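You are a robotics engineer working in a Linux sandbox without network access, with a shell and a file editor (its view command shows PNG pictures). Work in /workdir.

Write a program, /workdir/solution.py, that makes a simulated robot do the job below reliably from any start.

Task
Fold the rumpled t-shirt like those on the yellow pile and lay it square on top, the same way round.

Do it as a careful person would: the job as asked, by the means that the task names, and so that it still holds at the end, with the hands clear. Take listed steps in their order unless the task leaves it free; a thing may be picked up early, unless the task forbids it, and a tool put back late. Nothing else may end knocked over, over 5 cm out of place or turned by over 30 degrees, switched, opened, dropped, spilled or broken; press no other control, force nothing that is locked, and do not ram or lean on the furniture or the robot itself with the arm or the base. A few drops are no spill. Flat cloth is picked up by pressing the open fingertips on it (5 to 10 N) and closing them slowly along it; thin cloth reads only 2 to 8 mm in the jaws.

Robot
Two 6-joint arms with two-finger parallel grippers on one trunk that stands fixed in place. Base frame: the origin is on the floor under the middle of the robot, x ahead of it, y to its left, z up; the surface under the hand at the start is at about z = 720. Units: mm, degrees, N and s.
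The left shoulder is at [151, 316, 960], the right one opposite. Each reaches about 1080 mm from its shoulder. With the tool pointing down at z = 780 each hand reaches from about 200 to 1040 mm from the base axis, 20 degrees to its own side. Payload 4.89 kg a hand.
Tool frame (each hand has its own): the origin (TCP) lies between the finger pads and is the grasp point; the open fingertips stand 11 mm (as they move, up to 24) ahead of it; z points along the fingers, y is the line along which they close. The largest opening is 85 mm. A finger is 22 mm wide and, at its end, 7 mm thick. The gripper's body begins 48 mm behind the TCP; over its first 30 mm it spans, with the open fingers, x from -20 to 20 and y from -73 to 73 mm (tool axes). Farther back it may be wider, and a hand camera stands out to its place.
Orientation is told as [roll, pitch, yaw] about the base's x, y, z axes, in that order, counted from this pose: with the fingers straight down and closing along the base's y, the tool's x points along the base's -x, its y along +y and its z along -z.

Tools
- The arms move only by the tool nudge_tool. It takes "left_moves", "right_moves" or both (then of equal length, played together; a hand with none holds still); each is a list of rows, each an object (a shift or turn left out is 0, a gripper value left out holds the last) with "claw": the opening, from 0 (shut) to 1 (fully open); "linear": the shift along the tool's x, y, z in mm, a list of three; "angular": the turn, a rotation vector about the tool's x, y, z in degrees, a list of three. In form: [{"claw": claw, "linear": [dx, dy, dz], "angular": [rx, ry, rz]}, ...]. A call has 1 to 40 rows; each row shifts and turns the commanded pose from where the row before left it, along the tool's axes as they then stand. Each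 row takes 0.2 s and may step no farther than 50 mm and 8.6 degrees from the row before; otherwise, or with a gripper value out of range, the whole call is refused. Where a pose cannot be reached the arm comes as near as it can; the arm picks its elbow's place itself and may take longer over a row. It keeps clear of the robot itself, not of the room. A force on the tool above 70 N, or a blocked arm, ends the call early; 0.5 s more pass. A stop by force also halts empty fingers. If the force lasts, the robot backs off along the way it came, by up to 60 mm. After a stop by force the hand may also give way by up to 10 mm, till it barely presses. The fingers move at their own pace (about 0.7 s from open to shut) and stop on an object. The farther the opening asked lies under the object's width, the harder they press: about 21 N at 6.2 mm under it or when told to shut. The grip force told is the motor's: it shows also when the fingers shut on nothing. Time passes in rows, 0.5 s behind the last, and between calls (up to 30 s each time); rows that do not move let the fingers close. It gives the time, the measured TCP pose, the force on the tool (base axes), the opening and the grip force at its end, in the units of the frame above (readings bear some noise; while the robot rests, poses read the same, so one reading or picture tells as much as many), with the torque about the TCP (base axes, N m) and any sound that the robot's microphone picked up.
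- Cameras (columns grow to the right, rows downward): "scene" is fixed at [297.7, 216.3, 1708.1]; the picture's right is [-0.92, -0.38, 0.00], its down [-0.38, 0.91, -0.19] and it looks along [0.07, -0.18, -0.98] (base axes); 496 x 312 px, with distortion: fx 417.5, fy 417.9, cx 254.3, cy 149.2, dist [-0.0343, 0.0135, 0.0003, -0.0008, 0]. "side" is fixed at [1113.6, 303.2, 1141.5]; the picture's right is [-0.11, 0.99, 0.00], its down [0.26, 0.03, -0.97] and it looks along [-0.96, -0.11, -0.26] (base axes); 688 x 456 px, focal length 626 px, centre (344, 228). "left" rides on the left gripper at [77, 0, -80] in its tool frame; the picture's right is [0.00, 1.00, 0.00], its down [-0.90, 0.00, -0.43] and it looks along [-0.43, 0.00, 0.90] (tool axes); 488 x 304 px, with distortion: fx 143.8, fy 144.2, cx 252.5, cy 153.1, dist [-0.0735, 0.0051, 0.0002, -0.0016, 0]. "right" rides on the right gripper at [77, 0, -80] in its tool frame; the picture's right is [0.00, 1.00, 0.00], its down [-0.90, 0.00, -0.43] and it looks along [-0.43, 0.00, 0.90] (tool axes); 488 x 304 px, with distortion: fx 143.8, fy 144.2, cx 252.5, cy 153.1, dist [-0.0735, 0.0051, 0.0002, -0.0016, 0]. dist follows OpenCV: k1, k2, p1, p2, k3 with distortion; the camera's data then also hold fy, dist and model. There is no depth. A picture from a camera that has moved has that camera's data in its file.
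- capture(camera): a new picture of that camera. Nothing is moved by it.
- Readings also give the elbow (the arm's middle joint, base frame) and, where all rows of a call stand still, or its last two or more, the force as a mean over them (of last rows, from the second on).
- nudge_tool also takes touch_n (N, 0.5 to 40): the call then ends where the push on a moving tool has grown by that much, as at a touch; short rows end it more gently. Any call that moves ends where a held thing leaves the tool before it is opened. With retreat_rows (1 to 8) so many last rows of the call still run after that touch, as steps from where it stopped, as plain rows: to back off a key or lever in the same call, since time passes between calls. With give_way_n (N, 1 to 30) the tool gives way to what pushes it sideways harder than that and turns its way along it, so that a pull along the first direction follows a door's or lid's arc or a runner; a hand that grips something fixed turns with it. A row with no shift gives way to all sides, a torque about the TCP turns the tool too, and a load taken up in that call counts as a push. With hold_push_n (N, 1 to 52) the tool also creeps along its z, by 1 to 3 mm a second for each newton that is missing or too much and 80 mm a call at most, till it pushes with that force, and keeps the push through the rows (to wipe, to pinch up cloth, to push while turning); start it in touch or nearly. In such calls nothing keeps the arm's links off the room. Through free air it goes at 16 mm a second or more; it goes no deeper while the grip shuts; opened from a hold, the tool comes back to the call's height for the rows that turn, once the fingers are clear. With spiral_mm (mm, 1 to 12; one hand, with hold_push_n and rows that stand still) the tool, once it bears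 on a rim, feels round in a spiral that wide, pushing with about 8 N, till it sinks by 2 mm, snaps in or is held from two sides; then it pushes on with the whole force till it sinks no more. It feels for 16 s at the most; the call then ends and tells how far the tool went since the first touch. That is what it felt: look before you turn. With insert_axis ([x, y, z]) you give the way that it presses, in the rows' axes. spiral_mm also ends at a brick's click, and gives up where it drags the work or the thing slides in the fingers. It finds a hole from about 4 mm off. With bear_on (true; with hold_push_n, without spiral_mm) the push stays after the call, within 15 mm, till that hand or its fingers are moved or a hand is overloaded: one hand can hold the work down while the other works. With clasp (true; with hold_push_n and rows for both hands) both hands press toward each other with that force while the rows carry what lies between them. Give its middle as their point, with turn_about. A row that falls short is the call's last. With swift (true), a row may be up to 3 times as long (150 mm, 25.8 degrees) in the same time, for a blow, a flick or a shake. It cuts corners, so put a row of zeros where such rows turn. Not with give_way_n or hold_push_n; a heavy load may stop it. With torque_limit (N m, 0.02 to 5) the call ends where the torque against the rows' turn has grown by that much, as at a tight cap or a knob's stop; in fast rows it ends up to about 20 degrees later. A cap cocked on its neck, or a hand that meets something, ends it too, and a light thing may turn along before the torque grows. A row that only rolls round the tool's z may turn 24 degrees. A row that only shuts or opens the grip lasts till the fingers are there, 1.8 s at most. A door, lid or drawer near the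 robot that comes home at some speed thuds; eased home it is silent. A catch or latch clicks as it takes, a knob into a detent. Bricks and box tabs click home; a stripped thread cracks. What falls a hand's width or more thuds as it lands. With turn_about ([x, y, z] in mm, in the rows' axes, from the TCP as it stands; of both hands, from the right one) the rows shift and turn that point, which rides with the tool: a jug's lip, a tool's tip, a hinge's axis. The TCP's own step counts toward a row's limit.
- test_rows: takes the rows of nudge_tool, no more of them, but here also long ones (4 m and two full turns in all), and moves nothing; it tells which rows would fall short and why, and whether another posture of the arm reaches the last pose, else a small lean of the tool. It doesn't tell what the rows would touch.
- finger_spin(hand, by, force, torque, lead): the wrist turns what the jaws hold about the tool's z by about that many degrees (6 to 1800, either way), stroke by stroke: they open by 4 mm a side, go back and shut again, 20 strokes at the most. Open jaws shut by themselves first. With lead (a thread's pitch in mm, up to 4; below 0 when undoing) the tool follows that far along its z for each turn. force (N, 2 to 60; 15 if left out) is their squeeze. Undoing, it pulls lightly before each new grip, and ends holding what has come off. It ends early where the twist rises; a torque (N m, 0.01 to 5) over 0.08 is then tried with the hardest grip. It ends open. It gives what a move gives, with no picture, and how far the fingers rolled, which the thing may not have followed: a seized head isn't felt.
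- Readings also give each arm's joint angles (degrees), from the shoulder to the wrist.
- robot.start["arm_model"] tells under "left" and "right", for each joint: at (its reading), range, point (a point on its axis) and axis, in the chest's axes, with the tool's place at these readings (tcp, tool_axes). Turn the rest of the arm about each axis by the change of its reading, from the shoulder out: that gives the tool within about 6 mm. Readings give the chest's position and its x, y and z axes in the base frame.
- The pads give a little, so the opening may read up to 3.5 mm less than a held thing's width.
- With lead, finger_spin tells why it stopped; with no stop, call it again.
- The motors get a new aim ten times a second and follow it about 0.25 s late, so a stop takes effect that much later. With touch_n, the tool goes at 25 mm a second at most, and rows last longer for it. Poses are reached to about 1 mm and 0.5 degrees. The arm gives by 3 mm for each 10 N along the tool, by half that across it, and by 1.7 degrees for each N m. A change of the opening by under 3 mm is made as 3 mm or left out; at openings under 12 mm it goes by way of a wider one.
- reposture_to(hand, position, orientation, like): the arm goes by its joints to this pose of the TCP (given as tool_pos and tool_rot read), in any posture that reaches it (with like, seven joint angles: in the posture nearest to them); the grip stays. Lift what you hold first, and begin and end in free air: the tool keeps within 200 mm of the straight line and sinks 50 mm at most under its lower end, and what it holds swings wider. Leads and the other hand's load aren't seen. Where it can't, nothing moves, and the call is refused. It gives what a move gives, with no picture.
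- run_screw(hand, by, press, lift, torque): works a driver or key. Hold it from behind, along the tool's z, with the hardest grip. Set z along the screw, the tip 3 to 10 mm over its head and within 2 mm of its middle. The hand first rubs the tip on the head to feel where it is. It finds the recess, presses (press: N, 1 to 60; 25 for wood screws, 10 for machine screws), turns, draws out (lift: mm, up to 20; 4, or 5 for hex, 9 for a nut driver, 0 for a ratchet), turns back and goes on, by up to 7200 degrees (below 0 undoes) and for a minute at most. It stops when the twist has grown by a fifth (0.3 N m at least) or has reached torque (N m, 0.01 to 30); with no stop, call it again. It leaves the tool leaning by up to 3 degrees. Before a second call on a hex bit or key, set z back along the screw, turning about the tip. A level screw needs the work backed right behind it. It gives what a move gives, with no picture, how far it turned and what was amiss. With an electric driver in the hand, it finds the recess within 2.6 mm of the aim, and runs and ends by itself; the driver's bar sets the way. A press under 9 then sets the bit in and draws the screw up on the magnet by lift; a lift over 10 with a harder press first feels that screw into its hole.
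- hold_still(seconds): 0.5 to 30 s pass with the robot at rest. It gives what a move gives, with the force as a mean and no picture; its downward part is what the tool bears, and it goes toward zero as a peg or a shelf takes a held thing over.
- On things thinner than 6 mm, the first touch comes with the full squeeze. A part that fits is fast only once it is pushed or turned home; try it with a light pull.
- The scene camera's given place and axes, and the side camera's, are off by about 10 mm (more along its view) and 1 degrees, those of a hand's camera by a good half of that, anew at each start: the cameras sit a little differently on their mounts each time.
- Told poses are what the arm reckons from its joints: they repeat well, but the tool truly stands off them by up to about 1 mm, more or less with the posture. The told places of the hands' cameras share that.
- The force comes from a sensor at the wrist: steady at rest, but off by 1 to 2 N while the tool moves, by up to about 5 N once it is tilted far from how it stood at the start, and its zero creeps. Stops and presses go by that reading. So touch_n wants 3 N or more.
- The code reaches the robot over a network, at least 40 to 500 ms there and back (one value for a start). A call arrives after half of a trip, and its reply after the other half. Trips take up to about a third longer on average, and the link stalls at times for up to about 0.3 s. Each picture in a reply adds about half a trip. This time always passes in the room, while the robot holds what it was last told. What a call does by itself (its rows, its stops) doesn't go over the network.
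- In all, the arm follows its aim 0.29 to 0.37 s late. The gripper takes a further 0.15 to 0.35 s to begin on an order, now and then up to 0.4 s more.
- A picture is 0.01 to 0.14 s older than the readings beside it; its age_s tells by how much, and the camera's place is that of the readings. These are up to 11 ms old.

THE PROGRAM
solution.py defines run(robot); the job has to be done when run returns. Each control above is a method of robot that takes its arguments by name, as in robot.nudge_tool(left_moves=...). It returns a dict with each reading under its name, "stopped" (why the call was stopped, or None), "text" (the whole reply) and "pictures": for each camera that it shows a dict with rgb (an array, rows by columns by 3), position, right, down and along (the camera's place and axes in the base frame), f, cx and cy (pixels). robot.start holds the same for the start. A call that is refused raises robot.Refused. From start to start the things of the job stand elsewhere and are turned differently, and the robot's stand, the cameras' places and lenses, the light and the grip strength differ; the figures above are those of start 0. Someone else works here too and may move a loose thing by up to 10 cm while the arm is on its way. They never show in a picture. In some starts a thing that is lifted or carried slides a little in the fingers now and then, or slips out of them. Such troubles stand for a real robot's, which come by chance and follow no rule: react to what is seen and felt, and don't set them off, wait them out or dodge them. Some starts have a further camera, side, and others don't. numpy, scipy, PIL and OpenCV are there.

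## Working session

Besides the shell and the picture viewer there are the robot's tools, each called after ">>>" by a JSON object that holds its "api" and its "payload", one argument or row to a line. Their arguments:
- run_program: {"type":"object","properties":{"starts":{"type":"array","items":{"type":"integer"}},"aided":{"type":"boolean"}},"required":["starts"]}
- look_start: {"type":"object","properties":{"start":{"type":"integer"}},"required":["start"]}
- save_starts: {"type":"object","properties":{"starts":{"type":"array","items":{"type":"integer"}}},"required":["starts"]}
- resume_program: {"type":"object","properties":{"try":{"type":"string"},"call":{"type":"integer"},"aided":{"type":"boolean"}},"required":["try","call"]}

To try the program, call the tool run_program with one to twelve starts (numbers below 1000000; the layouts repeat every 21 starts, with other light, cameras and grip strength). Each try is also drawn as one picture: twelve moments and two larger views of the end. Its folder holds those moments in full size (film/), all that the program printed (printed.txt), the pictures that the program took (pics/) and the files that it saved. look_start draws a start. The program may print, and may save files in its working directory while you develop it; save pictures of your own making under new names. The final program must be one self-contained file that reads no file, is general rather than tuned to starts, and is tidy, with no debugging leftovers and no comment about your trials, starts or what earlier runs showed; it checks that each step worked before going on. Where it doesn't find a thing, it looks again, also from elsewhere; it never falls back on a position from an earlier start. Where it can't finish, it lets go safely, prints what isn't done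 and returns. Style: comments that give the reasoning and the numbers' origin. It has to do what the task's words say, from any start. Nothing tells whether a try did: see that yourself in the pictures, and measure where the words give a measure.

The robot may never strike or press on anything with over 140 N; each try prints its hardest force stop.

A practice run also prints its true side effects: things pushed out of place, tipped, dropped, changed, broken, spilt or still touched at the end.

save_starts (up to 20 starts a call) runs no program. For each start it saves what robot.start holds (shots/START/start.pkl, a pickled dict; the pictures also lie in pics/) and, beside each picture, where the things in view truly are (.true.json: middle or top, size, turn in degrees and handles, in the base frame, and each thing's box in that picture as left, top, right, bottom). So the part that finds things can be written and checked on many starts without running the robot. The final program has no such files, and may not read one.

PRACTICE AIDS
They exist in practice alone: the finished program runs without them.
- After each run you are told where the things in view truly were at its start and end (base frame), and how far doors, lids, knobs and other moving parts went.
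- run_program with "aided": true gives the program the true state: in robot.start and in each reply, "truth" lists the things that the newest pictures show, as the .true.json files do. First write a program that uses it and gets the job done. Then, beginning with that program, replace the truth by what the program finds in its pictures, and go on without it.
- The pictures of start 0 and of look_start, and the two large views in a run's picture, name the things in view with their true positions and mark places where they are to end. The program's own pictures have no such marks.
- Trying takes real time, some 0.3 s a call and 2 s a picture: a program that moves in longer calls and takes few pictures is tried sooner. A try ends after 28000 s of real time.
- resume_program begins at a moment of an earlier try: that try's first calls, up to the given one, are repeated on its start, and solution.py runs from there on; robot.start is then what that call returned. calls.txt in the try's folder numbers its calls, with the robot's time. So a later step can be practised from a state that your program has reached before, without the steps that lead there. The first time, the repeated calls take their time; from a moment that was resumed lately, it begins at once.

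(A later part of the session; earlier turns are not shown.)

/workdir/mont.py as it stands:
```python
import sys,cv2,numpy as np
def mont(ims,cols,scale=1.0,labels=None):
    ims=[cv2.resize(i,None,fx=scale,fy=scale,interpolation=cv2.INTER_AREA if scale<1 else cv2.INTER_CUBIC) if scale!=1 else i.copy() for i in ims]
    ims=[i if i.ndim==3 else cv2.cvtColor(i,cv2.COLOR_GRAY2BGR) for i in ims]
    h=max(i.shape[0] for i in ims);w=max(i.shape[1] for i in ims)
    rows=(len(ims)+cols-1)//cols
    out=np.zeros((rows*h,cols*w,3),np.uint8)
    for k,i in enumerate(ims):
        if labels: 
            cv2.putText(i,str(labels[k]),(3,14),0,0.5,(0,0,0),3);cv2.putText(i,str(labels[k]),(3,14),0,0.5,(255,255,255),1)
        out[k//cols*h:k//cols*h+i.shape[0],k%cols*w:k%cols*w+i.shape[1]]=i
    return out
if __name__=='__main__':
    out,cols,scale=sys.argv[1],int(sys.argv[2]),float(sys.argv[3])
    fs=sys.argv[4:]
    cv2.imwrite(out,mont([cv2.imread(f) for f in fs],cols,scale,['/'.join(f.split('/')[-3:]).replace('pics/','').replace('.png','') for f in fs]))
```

View /workdir/tmp/a.png

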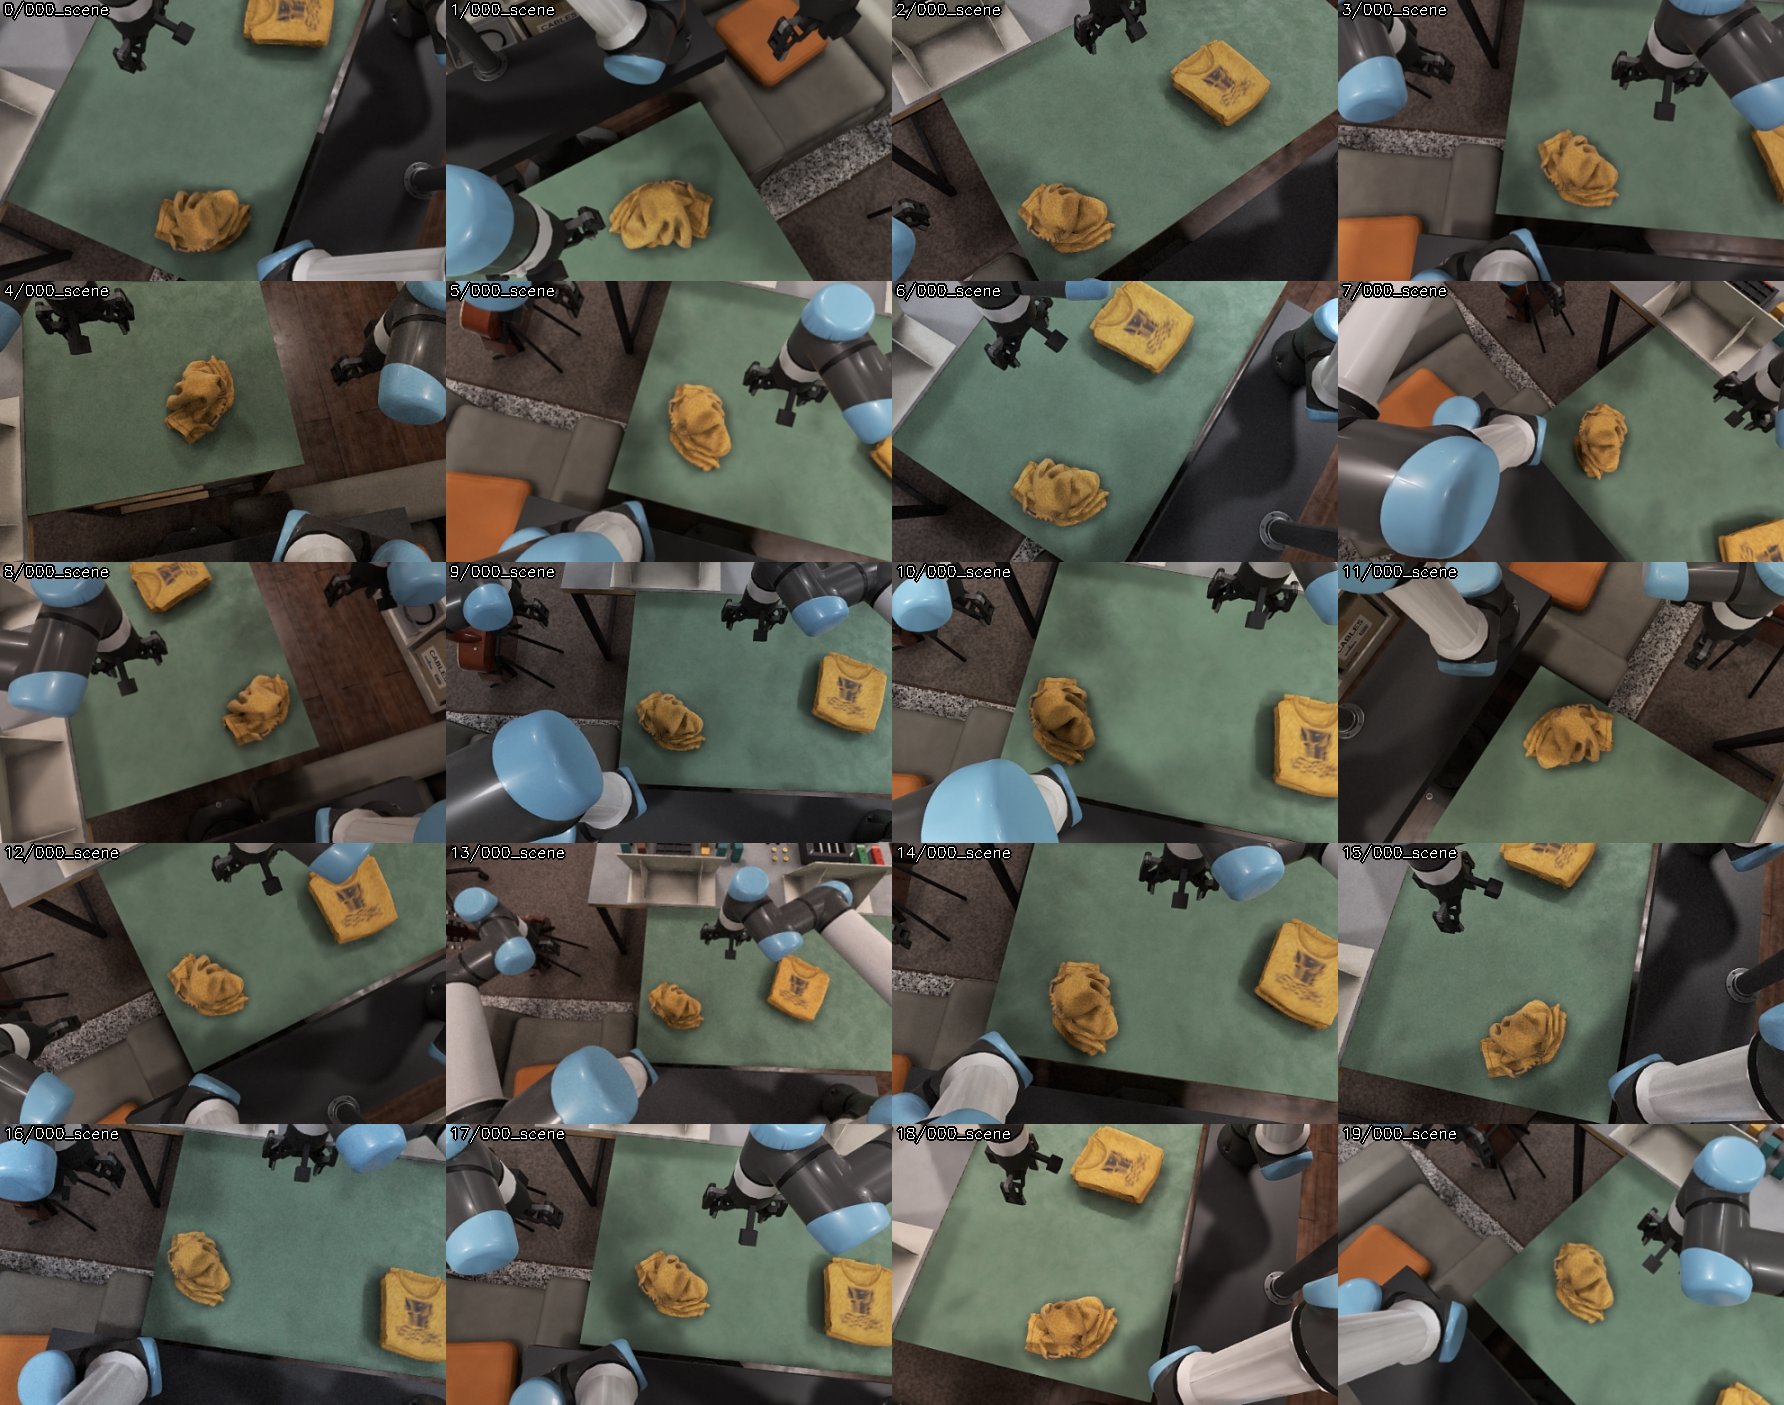

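View /workdir/tmp/b.png

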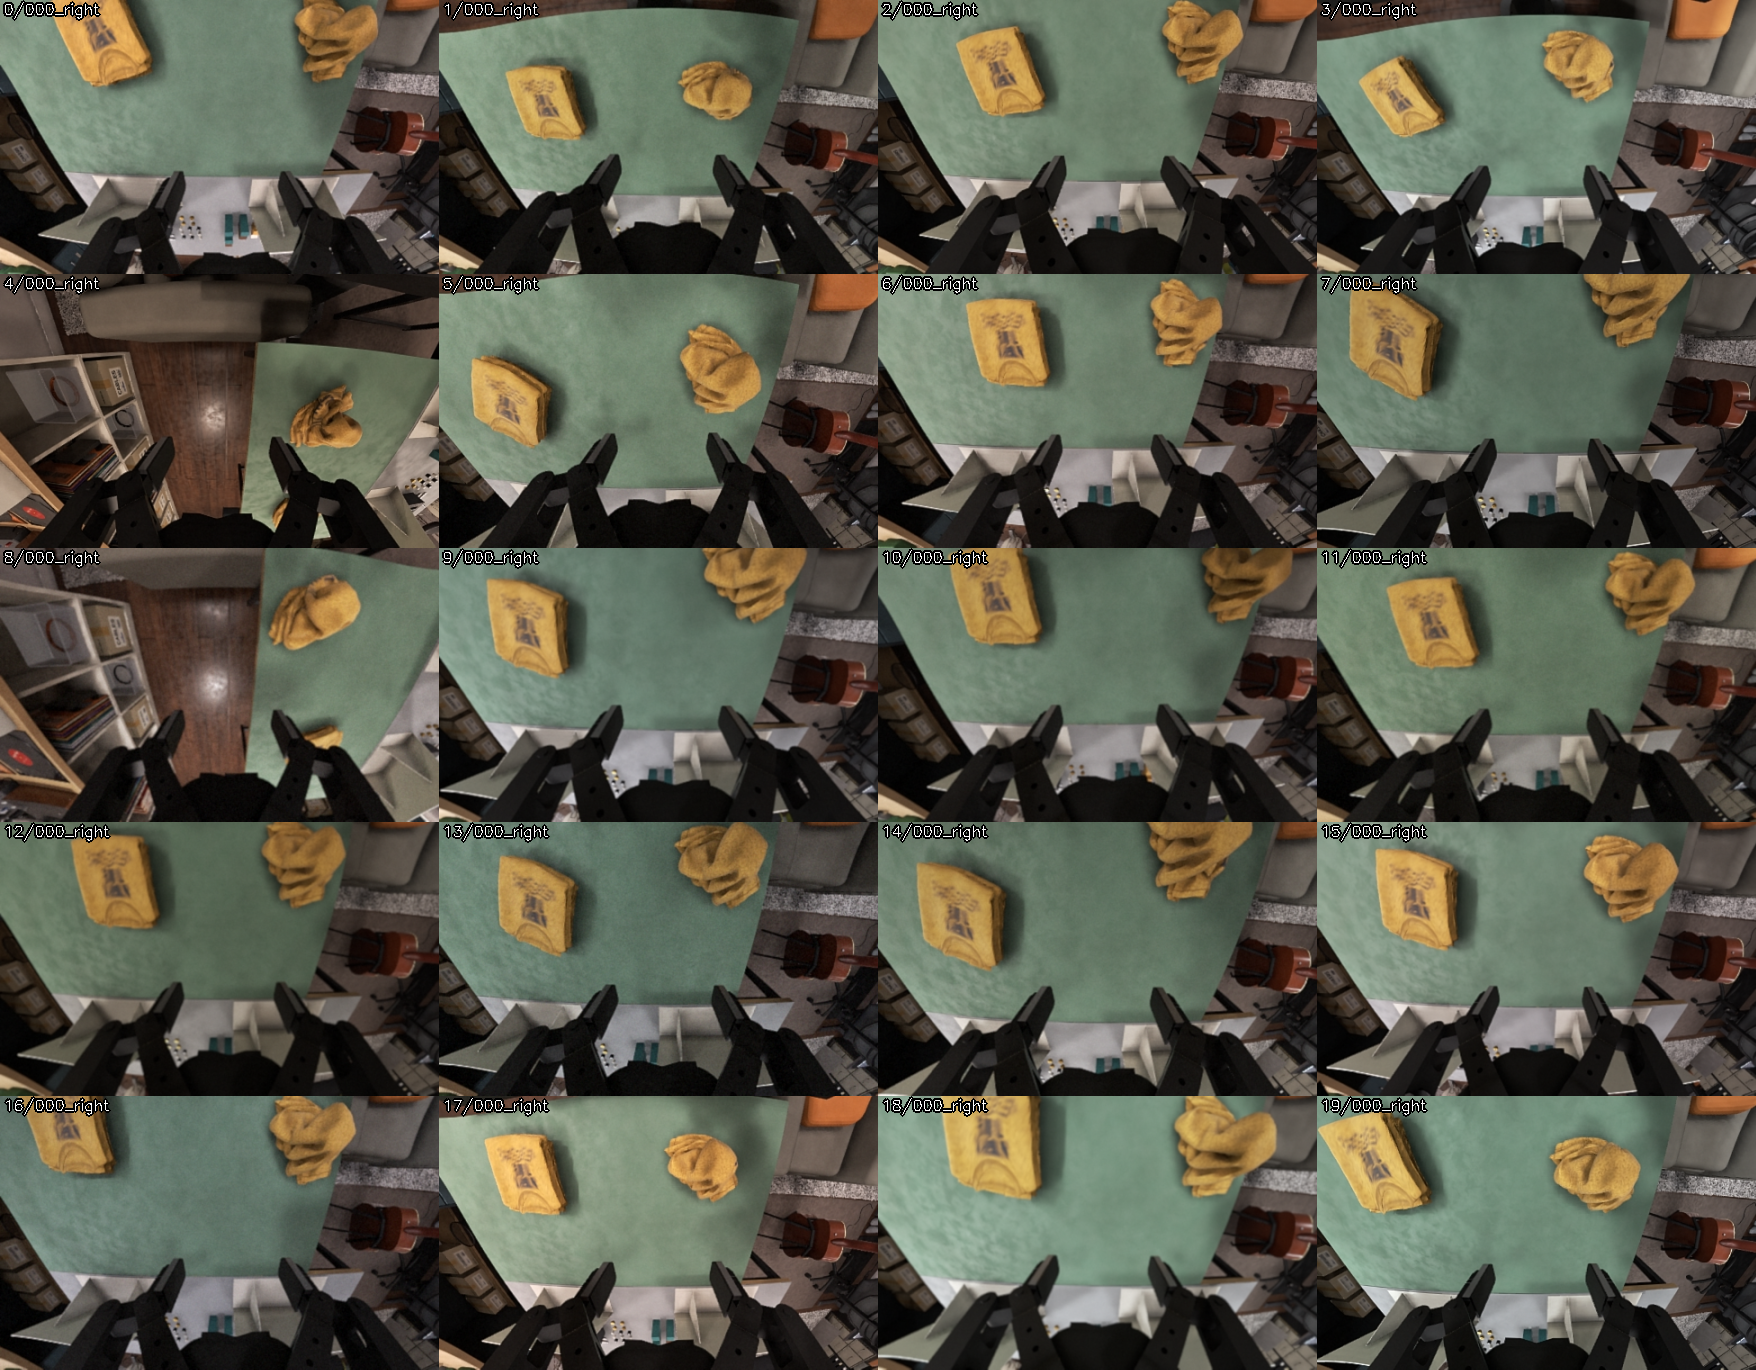

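View /workdir/tmp/c.png

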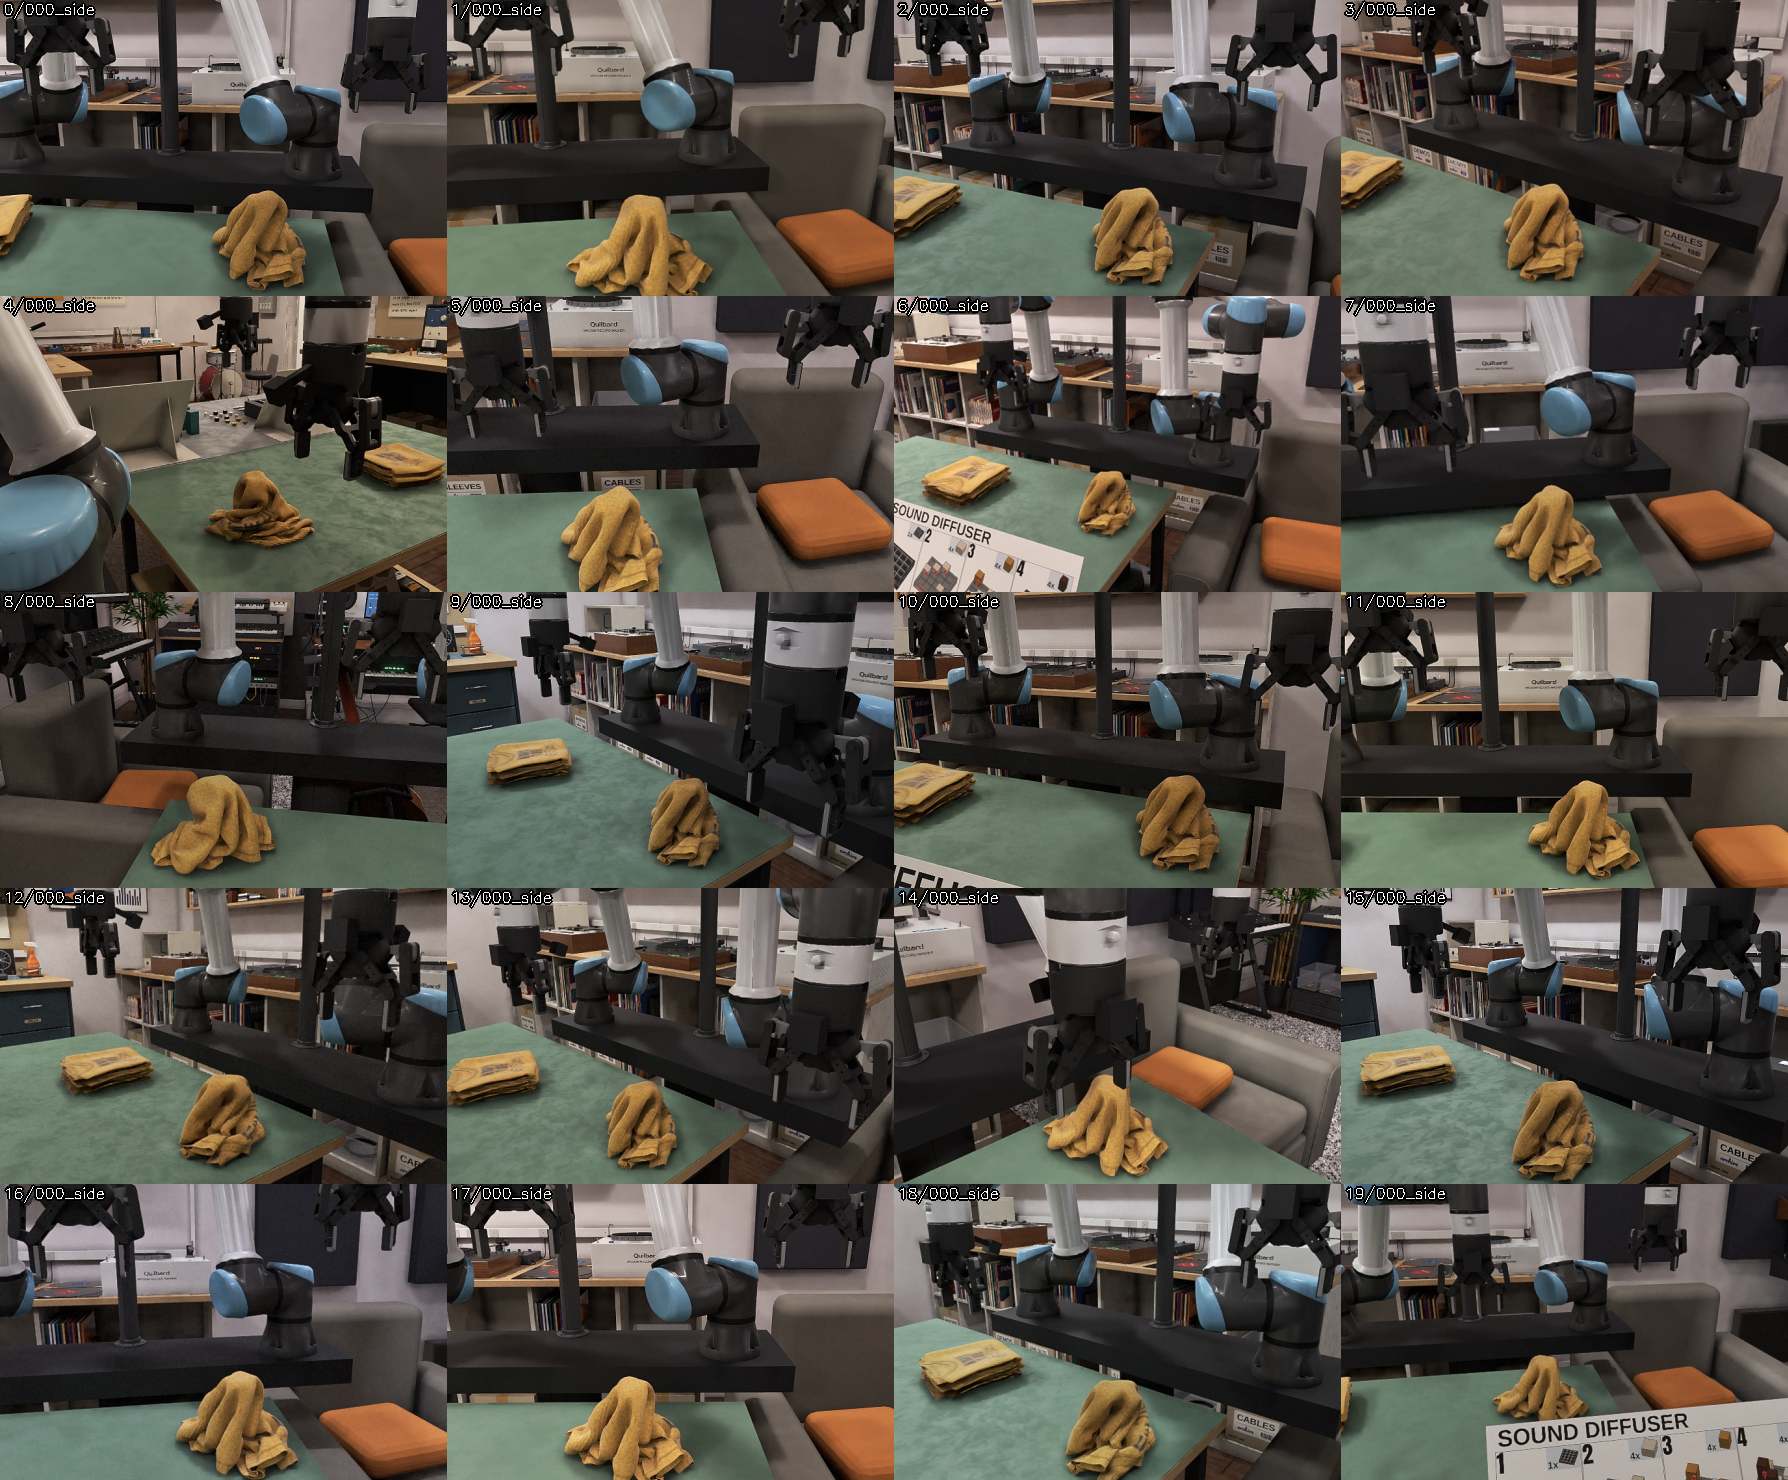

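```bash
cd /workdir; for i in $(seq 0 19); do python3 -c "
import json,pickle
d=json.load(open('shots/$i/pics/000_scene.true.json'))
s=pickle.load(open('shots/$i/start.pkl','rb'))
t=d['things'][0]
print($i,len(d['things']),t['centre'],t['top_z'],t['own_corners'],t['neck'],t['lies_open'],s['left_tool_pos'],s['right_tool_pos'],s['pictures']['scene']['position'],s['pictures']['scene']['f'],s['pictures']['left']['f'],s['pictures']['left']['rgb'].shape)
"; done
cat > lib0.py <<'E'
import numpy as np,cv2,pickle
def project(p,P):
    P=np.asarray(P,float)-p['position']
    R=np.array([p['right'],p['down'],p['along']])
    c=P@R.T
    z=np.maximum(c[...,2],1e-3)
    x=c[...,0]/z;y=c[...,1]/z
    k1,k2,p1,p2,k3=p.get('dist',np.zeros(5))
    r2=x*x+y*y
    k=1+k1*r2+k2*r2*r2+k3*r2**3
    xd=x*k+2*p1*x*y+p2*(r2+2*x*x);yd=y*k+p1*(r2+2*y*y)+2*p2*x*y
    u=p['f']*xd+p['cx'];v=p.get('fy',p['f'])*yd+p['cy']
    bad=(c[...,2]<1)|(r2>9)
    return np.where(bad,-1e3,u),np.where(bad,-1e3,v)
def ortho(p,z=720,x=(100,1400),y=(-900,900),res=2.0):
    xs=np.arange(x[1],x[0],-res);ys=np.arange(y[1],y[0],-res)
    X,Y=np.meshgrid(xs,ys,indexing='ij')
    u,v=project(p,np.stack([X,Y,np.full_like(X,z)],-1))
    return cv2.remap(p['rgb'][...,::-1].copy(),u.astype(np.float32),v.astype(np.float32),cv2.INTER_CUBIC)
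E
python3 -c "
from lib0 import *
from mont import mont
ims=[]
for i in [0,1,3,4,8,13]:
    s=pickle.load(open(f'shots/{i}/start.pkl','rb'))
    for c in ['scene','left','right']:
        o=ortho(s['pictures'][c],res=3)
        for x in range(200,1400,200): cv2.line(o,(0,int((1400-x)/3)),(600,int((1400-x)/3)),(255,255,255),1)
        for y in range(-800,900,200): cv2.line(o,(int((900-y)/3),0),(int((900-y)/3),600),(255,255,255) if y else (0,0,255),1)
        ims.append(o)
cv2.imwrite('tmp/a.png',mont(ims,3,0.8))
"
```

```text
0 1 [374.0, 290.0, 757.0] 856.0 [[342.0, 212.0, 722.0], [350.0, 305.0, 722.0], [476.0, 278.0, 721.0], [286.0, 255.0, 721.0]] [464.0, 356.0, 727.0] 0.17 [356.9, 501.5, 1025.5] [560.1, 12.6, 1075.5] [ 297.7  216.3 1708.1] 417.5 143.8 (304, 488, 3)
1 1 [443.0, 213.0, 757.0] 856.0 [[469.0, 132.0, 722.0], [416.0, 208.0, 722.0], [530.0, 268.0, 721.0], [398.0, 129.0, 721.0]] [471.0, 320.0, 727.0] 0.17 [363.8, 537.9, 1090.4] [471.8, 50.4, 1075.0] [ 578.4  182.3 1631.5] 417.5 143.8 (304, 488, 3)
2 1 [391.0, 261.0, 757.0] 856.0 [[372.0, 179.0, 722.0], [365.0, 272.0, 722.0], [494.0, 265.0, 721.0], [310.0, 213.0, 721.0]] [469.0, 340.0, 727.0] 0.17 [433.3, 512.4, 1050.9] [560.1, 1.0, 1088.7] [ 150.8  256.2 1682.4] 417.5 143.8 (304, 488, 3)
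3 1 [361.0, 186.0, 757.0] 856.0 [[363.0, 101.0, 722.0], [333.0, 190.0, 722.0], [459.0, 216.0, 721.0], [295.0, 119.0, 721.0]] [417.0, 282.0, 727.0] 0.17 [462.7, 491.8, 1054.0] [468.9, 68.7, 1089.8] [ 226.8  190.9 1649. ] 394.5 143.8 (304, 488, 3)
4 1 [527.0, -144.0, 757.0] 856.0 [[612.0, -136.0, 722.0], [526.0, -172.0, 722.0], [491.0, -48.0, 721.0], [599.0, -206.0, 721.0]] [428.0, -95.0, 727.0] 0.17 [560.7, 10.9, 1076.0] [410.3, -456.5, 1013.6] [ 187.8 -153.7 1646.7] 417.5 143.8 (304, 488, 3)
5 1 [449.0, 206.0, 757.0] 856.0 [[416.0, 127.0, 722.0], [426.0, 220.0, 722.0], [551.0, 192.0, 721.0], [361.0, 171.0, 721.0]] [540.0, 270.0, 727.0] 0.17 [503.1, 521.6, 1069.6] [469.7, 63.4, 988.4] [ 175.   195.3 1648. ] 387.0 143.8 (304, 488, 3)
6 3 [413.0, 205.0, 757.0] 856.0 [[370.0, 131.0, 722.0], [391.0, 222.0, 722.0], [512.0, 179.0, 721.0], [321.0, 182.0, 721.0]] [510.0, 258.0, 727.0] 0.17 [465.6, 554.3, 1033.3] [560.0, -17.4, 1080.7] [ 273.6  141.8 1738.1] 417.5 143.8 (304, 488, 3)
7 1 [353.0, 209.0, 757.0] 856.0 [[331.0, 127.0, 722.0], [327.0, 220.0, 722.0], [456.0, 209.0, 721.0], [270.0, 163.0, 721.0]] [434.0, 284.0, 727.0] 0.17 [397.4, 510.7, 1064.2] [560.3, 12.7, 1006.8] [ 110.5   81.3 1656.2] 332.7 143.8 (304, 488, 3)
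8 1 [467.0, -234.0, 757.0] 856.0 [[548.0, -261.0, 722.0], [455.0, -259.0, 722.0], [472.0, -132.0, 721.0], [508.0, -319.0, 721.0]] [396.0, -149.0, 727.0] 0.17 [559.6, 28.7, 1058.9] [588.8, -466.9, 1037.3] [ 284.9  -96.  1660.6] 349.3 143.8 (304, 488, 3)
9 1 [375.0, 189.0, 757.0] 856.0 [[382.0, 104.0, 722.0], [347.0, 190.0, 722.0], [471.0, 224.0, 721.0], [313.0, 117.0, 721.0]] [425.0, 288.0, 727.0] 0.17 [558.6, 562.7, 1010.4] [560.8, -8.4, 1031.4] [ 166.3  163.  1704.4] 344.5 143.8 (304, 488, 3)
10 2 [363.0, 360.0, 757.0] 856.0 [[332.0, 282.0, 722.0], [339.0, 374.0, 722.0], [465.0, 349.0, 721.0], [276.0, 325.0, 721.0]] [453.0, 426.0, 727.0] 0.17 [469.8, 548.1, 1003.7] [561.1, 5.2, 1062.2] [ 150.3  151.8 1680.5] 417.5 143.8 (304, 488, 3)
11 3 [399.0, 270.0, 757.0] 856.0 [[392.0, 186.0, 722.0], [372.0, 276.0, 722.0], [500.0, 289.0, 721.0], [325.0, 210.0, 721.0]] [465.0, 360.0, 727.0] 0.17 [527.7, 522.5, 1047.6] [560.2, -15.6, 1063.2] [ 435.2  171.9 1709.7] 417.5 143.8 (304, 488, 3)
12 2 [394.0, 192.0, 757.0] 856.0 [[373.0, 109.0, 722.0], [368.0, 202.0, 722.0], [497.0, 193.0, 721.0], [312.0, 145.0, 721.0]] [474.0, 268.0, 727.0] 0.17 [429.1, 505.5, 1028.2] [560.2, -4.0, 1061.9] [ 344.7  157.4 1716.1] 362.6 143.8 (304, 488, 3)
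13 1 [400.0, 193.0, 757.0] 856.0 [[412.0, 109.0, 722.0], [372.0, 194.0, 722.0], [495.0, 233.0, 721.0], [342.0, 119.0, 721.0]] [446.0, 295.0, 727.0] 0.17 [508.1, 621.7, 1009.3] [557.6, 51.2, 1041.4] [ 244.9  193.2 1697.2] 272.0 143.8 (304, 488, 3)
14 3 [370.0, 214.0, 757.0] 856.0 [[332.0, 138.0, 722.0], [347.0, 230.0, 722.0], [471.0, 193.0, 721.0], [280.0, 186.0, 721.0]] [465.0, 272.0, 727.0] 0.17 [367.5, 559.6, 1011.0] [559.9, 34.9, 993.1] [ 155.1   90.3 1623.8] 417.5 143.8 (304, 488, 3)
15 3 [423.0, 231.0, 757.0] 856.0 [[418.0, 146.0, 722.0], [396.0, 237.0, 722.0], [524.0, 252.0, 721.0], [352.0, 170.0, 721.0]] [488.0, 322.0, 727.0] 0.17 [434.9, 522.6, 1042.1] [560.5, 18.4, 1020.7] [ 300.9  297.2 1701.2] 417.5 143.8 (304, 488, 3)
16 1 [397.0, 214.0, 757.0] 856.0 [[374.0, 132.0, 722.0], [372.0, 225.0, 722.0], [500.0, 213.0, 721.0], [314.0, 169.0, 721.0]] [479.0, 289.0, 727.0] 0.17 [453.8, 402.1, 1080.4] [560.4, 0.0, 1056.0] [ 159.9   91.3 1648.3] 359.5 143.8 (304, 488, 3)
17 1 [373.0, 196.0, 757.0] 856.0 [[383.0, 111.0, 722.0], [346.0, 196.0, 722.0], [469.0, 234.0, 721.0], [313.0, 123.0, 721.0]] [421.0, 296.0, 727.0] 0.17 [414.2, 479.6, 1066.0] [468.0, 74.6, 1087.3] [ 215.   185.  1652.7] 349.5 143.8 (304, 488, 3)
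18 4 [421.0, 211.0, 757.0] 856.0 [[387.0, 133.0, 722.0], [398.0, 225.0, 722.0], [523.0, 196.0, 721.0], [333.0, 178.0, 721.0]] [513.0, 274.0, 727.0] 0.17 [417.1, 494.1, 1075.4] [559.0, -46.3, 992.4] [ 256.4  340.6 1699.1] 417.5 143.8 (304, 488, 3)
19 1 [478.0, 193.0, 757.0] 856.0 [[491.0, 109.0, 722.0], [450.0, 193.0, 722.0], [572.0, 235.0, 721.0], [421.0, 118.0, 721.0]] [521.0, 296.0, 727.0] 0.17 [439.3, 494.8, 1067.6] [557.7, 51.4, 1016.3] [ 247.1   24.7 1611.1] 355.8 143.8 (304, 488, 3)
```

View /workdir/tmp/a.png

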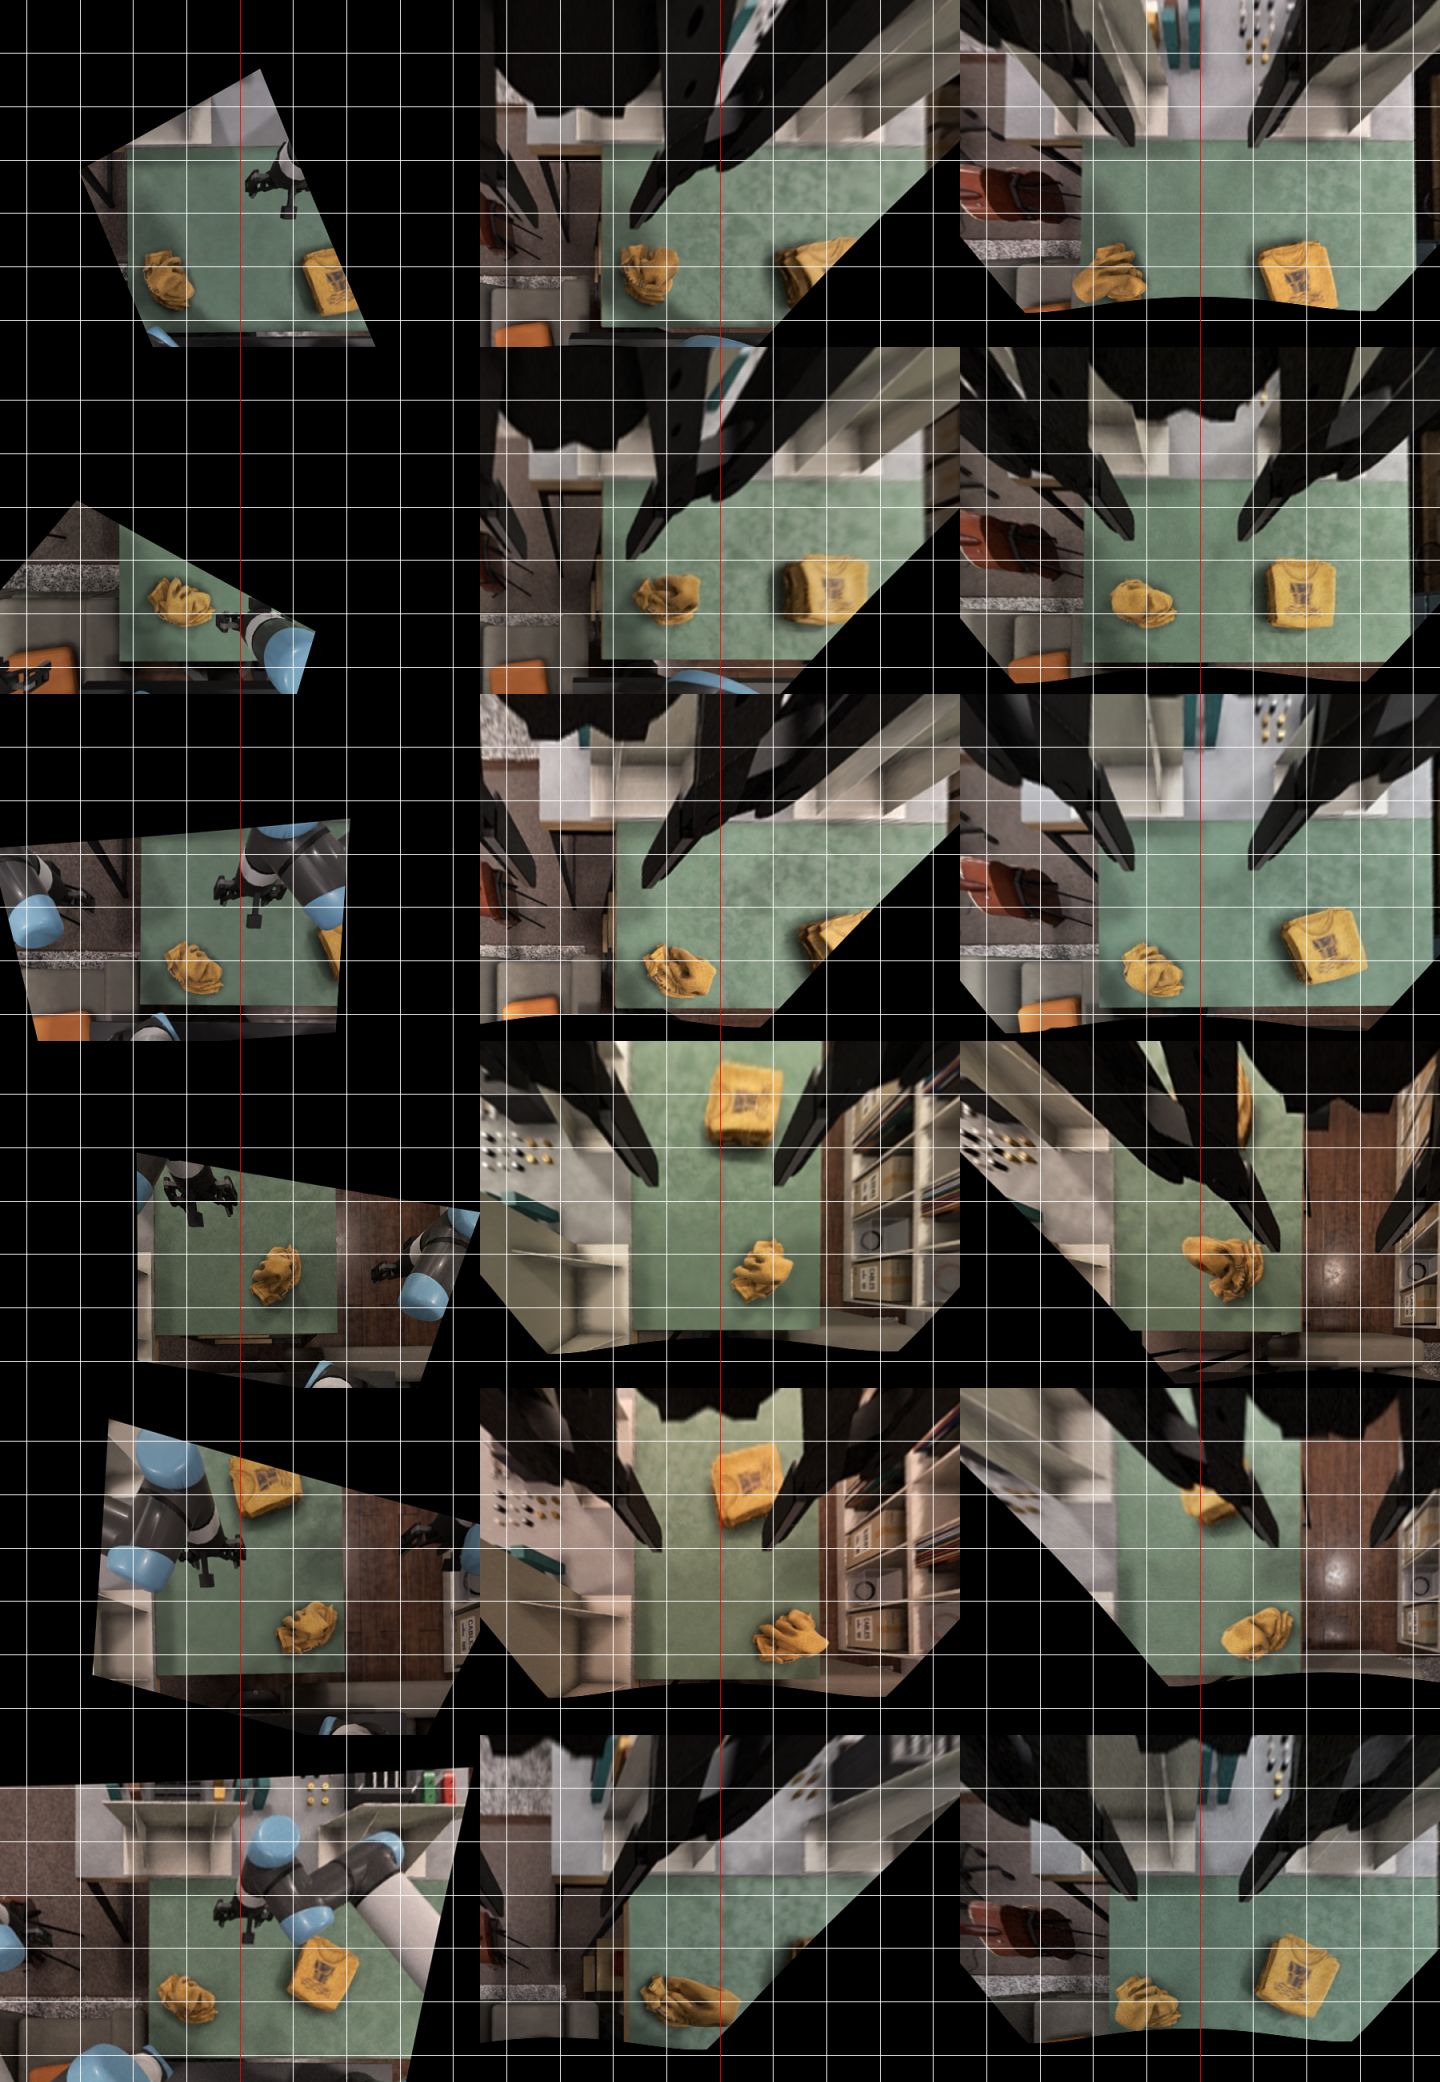

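```bash
cd /workdir; cat shots/18/pics/000_scene.true.json; echo; cat shots/6/pics/000_side.true.json; echo; cat shots/4/pics/000_left.true.json; echo; cat shots/13/pics/000_scene.true.json; echo
cat > solution.py <<'E'
import numpy as np, time, pickle
from scipy.spatial.transform import Rotation as Rot
R0=np.diag([-1.,1,-1])
def rot(rpy): return Rot.from_euler('xyz',rpy,degrees=True).as_matrix()@R0
class B:
    def __init__(s,r):
        s.r=r; s.o=r.start
        s.p={h:np.array(s.o[h+'_tool_pos']) for h in('left','right')}
        s.R={h:rot(s.o[h+'_tool_rot']) for h in('left','right')}
    def go(s,h,p,R=None,claw=None,step=45,**k):
        R=s.R[h] if R is None else R
        p=np.array(p,float)
        rv=Rot.from_matrix(s.R[h].T@R).as_rotvec(degrees=True)
        n=int(max(1,np.ceil(np.linalg.norm(p-s.p[h])/step),np.ceil(np.linalg.norm(rv)/8)))
        rows=[];Rc=s.R[h]
        for i in range(n):
            row=dict(linear=(Rc.T@(p-s.p[h])/n).tolist(),angular=(rv/n).tolist())
            if claw is not None: row['claw']=claw
            rows.append(row);Rc=Rc@Rot.from_rotvec(rv/n,degrees=True).as_matrix()
        t=time.time()
        s.o=s.r.nudge_tool(**{h+'_moves':rows},**k)
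        print('go',h,p,n,'wall',time.time()-t,s.o['t'],s.o['stopped'],s.o[h+'_tool_pos'],s.o[h+'_tool_rot'],list(s.o.get('pictures',{})))
        s.p[h]=p;s.R[h]=R
        return s.o
def run(robot):
    b=B(robot)
    print(dir(robot))
    print(robot.start.get('truth'))
    o=b.go('right',[400,-330,950],rot([0,20,0]))
    print(o['text']); print(o.keys())
    t=time.time();o=robot.capture(camera='right');print(time.time()-t,o['text'],o.get('truth'))
    b.go('right',[400,-330,870],rot([0,25,0]));robot.capture(camera='right')
    b.go('right',[400,-130,820],rot([-45,0,0]));robot.capture(camera='right')
    b.go('right',[400,-330,1100],rot([0,0,0]))
    b.go('left',[370,290,950],rot([0,20,0]));robot.capture(camera='left')
    b.go('left',[370,290,900],rot([0,0,0]))
    b.go('left',[374,290,825],rot([0,0,0]))
    o=b.go('left',[374,290,825],claw=0);print(o['text'])
    o=b.go('left',[450,150,1400]);print(o['text'],o.get('truth'))
    for c in('scene','side','right','left'):
        o=robot.capture(camera=c)
    print(o.get('truth'))
    print(robot.test_rows(left_moves=[dict(linear=[-900,0,0])]))
E
```

```text
{"time_s": 0.0, "things": [{"name": "tour t-shirt", "centre": [421.0, 211.0, 757.0], "corners": [[518.0, 288.0, 725.0], [322.0, 215.0, 727.0], [321.0, 129.0, 728.0], [534.0, 194.0, 730.0]], "top_z": 856.0, "own_corners": [[387.0, 133.0, 722.0], [398.0, 225.0, 722.0], [523.0, 196.0, 721.0], [333.0, 178.0, 721.0]], "lies_open": 0.17, "neck": [513.0, 274.0, 727.0], "box": [147, 191, 251, 262]}, {"name": "folded tour t-shirt", "centre": [411.0, -293.0, 772.0], "size": [215.0, 244.0, 21.0], "yaw": -101.0, "tilt": 0, "foot_top_z": [761.0, 782.0], "box": [198, 3, 302, 84]}, {"name": "folded tour t-shirt", "centre": [409.0, -301.0, 751.0], "size": [215.0, 244.0, 21.0], "yaw":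 -100.0, "tilt": 0, "foot_top_z": [739.0, 763.0], "box": [200, 33, 302, 88]}, {"name": "folded tour t-shirt", "centre": [414.0, -307.0, 730.0], "size": [215.0, 244.0, 21.0], "yaw": -103.0, "tilt": 0, "foot_top_z": [718.0, 742.0], "box": [199, 56, 275, 91]}]}
{"time_s": 0.0, "things": [{"name": "tour t-shirt", "centre": [413.0, 205.0, 757.0], "corners": [[517.0, 272.0, 725.0], [314.0, 221.0, 727.0], [304.0, 134.0, 728.0], [523.0, 177.0, 730.0]], "top_z": 856.0, "own_corners": [[370.0, 131.0, 722.0], [391.0, 222.0, 722.0], [512.0, 179.0, 721.0], [321.0, 182.0, 721.0]], "lies_open": 0.17, "neck": [510.0, 258.0, 727.0], "box": [283, 270, 372, 369]}, {"name": "folded tour t-shirt", "centre": [467.0, -296.0, 772.0], "size": [215.0, 244.0, 21.0], "yaw": -92.0, "tilt": 0, "foot_top_z": [761.0, 782.0], "box": [42, 246, 178, 309]}, {"name": "folded tour t-shirt", "centre": [464.0, -297.0, 751.0], "size": [215.0, 244.0, 21.0], "yaw": -91.0, "tilt": 0, "foot_top_z": [739.0, 763.0], "box": [46, 268, 181, 317]}]}
{"time_s": 0.0, "things": [{"name": "tour t-shirt", "centre": [527.0, -144.0, 757.0], "corners": [[413.0, -98.0, 725.0], [572.0, -234.0, 727.0], [648.0, -192.0, 728.0], [487.0, -38.0, 730.0]], "top_z": 856.0, "own_corners": [[612.0, -136.0, 722.0], [526.0, -172.0, 722.0], [491.0, -48.0, 721.0], [599.0, -206.0, 721.0]], "lies_open": 0.17, "neck": [428.0, -95.0, 727.0], "box": [160, 59, 235, 144]}]}
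{"time_s": 0.0, "things": [{"name": "tour t-shirt", "centre": [400.0, 193.0, 757.0], "corners": [[443.0, 309.0, 725.0], [313.0, 146.0, 727.0], [357.0, 71.0, 728.0], [505.0, 238.0, 730.0]], "top_z": 856.0, "own_corners": [[412.0, 109.0, 722.0], [372.0, 194.0, 722.0], [495.0, 233.0, 721.0], [342.0, 119.0, 721.0]], "lies_open": 0.17, "neck": [446.0, 295.0, 727.0], "box": [224, 154, 286, 206]}]}
```

>>> {"api": "save_starts", "payload": {
  "starts": [20,21,22,25,29,41,42,46,50]
}}

```text
shots/20: start.pkl, pics/000_scene.true.json, pics/000_right.true.json, pics/000_left.true.json, pics/000_side.true.json
shots/21: start.pkl, pics/000_scene.true.json, pics/000_right.true.json, pics/000_left.true.json, pics/000_side.true.json
shots/22: start.pkl, pics/000_scene.true.json, pics/000_right.true.json, pics/000_left.true.json, pics/000_side.true.json
shots/25: start.pkl, pics/000_scene.true.json, pics/000_right.true.json, pics/000_left.true.json, pics/000_side.true.json
shots/29: start.pkl, pics/000_scene.true.json, pics/000_right.true.json, pics/000_left.true.json, pics/000_side.true.json
shots/41: start.pkl, pics/000_scene.true.json, pics/000_right.true.json, pics/000_left.true.json, pics/000_side.true.json
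shots/42: start.pkl, pics/000_scene.true.json, pics/000_right.true.json, pics/000_left.true.json, pics/000_side.true.json
shots/46: start.pkl, pics/000_scene.true.json, pics/000_right.true.json, pics/000_left.true.json, pics/000_side.true.json
shots/50: start.pkl, pics/000_scene.true.json, pics/000_right.true.json, pics/000_left.true.json, pics/000_side.true.json
```

>>> {"api": "run_program", "payload": {
  "starts": [0],
  "aided": true
}}

```text
start 0: the program ran to its end; ended at 23 s after 18 calls; force stops 0; side effects: ts shirt is still touched; picture: runs/004_start0/film.png
truly, at the start (base frame, mm): tour t-shirt middle [374.0, 290.0, 757.0], its own corners (two of the hem, then the upper outer ends) [[342.0, 212.0, 722.0], [350.0, 305.0, 722.0], [476.0, 278.0, 721.0], [286.0, 255.0, 721.0]], the middle of its top edge [464.0, 356.0, 727.0], 17% lying open
truly, at the end (base frame, mm): tour t-shirt middle [443.0, 151.0, 1256.0], its own corners (two of the hem, then the upper outer ends) [[482.0, 118.0, 1184.0], [420.0, 137.0, 1237.0], [469.0, 202.0, 1122.0], [431.0, 89.0, 1092.0]], the middle of its top edge [426.0, 241.0, 1153.0], 12% lying open; folded tour t-shirt middle [370.0, -327.0, 772.0], turned -76.0 degrees; folded tour t-shirt middle [370.0, -322.0, 751.0], turned -75.0 degrees; folded tour t-shirt middle [377.0, -326.0, 730.0], turned -77.0 degrees
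 'neck': [418.0, 239.0, 1153.0]}, {'name': 'folded tour t-shirt', 'centre': [370.0, -327.0, 772.0], 'size': [215.0, 244.0, 21.0], 'yaw': -76.0, 'tilt': 0, 'foot_top_z': [761.0, 782.0]}, {'name': 'folded tour t-shirt', 'centre': [370.0, -322.0, 751.0], 'size': [215.0, 244.0, 21.0], 'yaw': -75.0, 'tilt': 0, 'foot_top_z': [739.0, 763.0]}, {'name': 'folded tour t-shirt', 'centre': [377.0, -326.0, 730.0], 'size': [215.0, 244.0, 21.0], 'yaw': -77.0, 'tilt': 0, 'foot_top_z': [718.0, 742.0]}]
[{'name': 'tour t-shirt', 'centre': [443.0, 153.0, 1256.0], 'corners': [[435.0, 254.0, 1159.0], [344.0, 152.0, 1126.0], [484.0, 76.0, 1177.0], [547.0, 167.0, 1273.0]], 'top_z': 1419.0, 'own_corners': [[482.0, 121.0, 1184.0], [420.0, 139.0, 1237.0], [471.0, 205.0, 1123.0], [431.0, 92.0, 1091.0]], 'lies_open': 0.12, 'neck': [429.0, 244.0, 1154.0]}, {'name': 'folded tour t-shirt', 'centre': [370.0, -327.0, 772.0], 'size': [215.0, 244.0, 21.0], 'yaw': -76.0, 'tilt': 0, 'foot_top_z': [761.0, 782.0]}, {'name': 'folded tour t-shirt', 'centre': [370.0, -322.0, 751.0], 'size': [215.0, 244.0, 21.0], 'yaw': -75.0, 'tilt': 0, 'foot_top_z': [739.0, 763.0]}, {'name': 'folded tour t-shirt', 'centre': [377.0, -326.0, 730.0], 'size': [215.0, 244.0, 21.0], 'yaw': -77.0, 'tilt': 0, 'foot_top_z': [718.0, 742.0]}]
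{'stopped': None, 'text': 'left hand would fall short: row 1 (row 1: joint 3 at its end (1 is at the shoulder); short by 789.0 mm and 0.0 degrees; no clear posture reaches the last pose from here)', 'left hand would fall short': 'row 1 (row 1: joint 3 at its end (1 is at the shoulder); short by 789.0 mm and 0.0 degrees; no clear posture reaches the last pose from here)', 'truth': [{'name': 'tour t-shirt', 'centre': [443.0, 151.0, 1256.0], 'corners': [[435.0, 252.0, 1158.0], [343.0, 148.0, 1127.0], [484.0, 75.0, 1178.0], [547.0, 165.0, 1273.0]], 'top_z': 1419.0, 'own_corners': [[481.0, 118.0, 1184.0], [419.0, 138.0, 1237.0], [471.0, 202.0, 1122.0], [430.0, 89.0, 1092.0]], 'lies_open': 0.12, 'neck': [429.0, 241.0, 1153.0]}, {'name': 'folded tour t-shirt', 'centre': [370.0, -327.0, 772.0], 'size': [215.0, 244.0, 21.0], 'yaw': -76.0, 'tilt': 0, 'foot_top_z': [761.0, 782.0]}, {'name': 'folded tour t-shirt', 'centre': [370.0, -322.0, 751.0], 'size': [215.0, 244.0, 21.0], 'yaw': -75.0, 'tilt': 0, 'foot_top_z': [739.0, 763.0]}, {'name': 'folded tour t-shirt', 'centre': [377.0, -326.0, 730.0], 'size': [215.0, 244.0, 21.0], 'yaw': -77.0, 'tilt': 0, 'foot_top_z': [718.0, 742.0]}], 'pictures': {}}
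```

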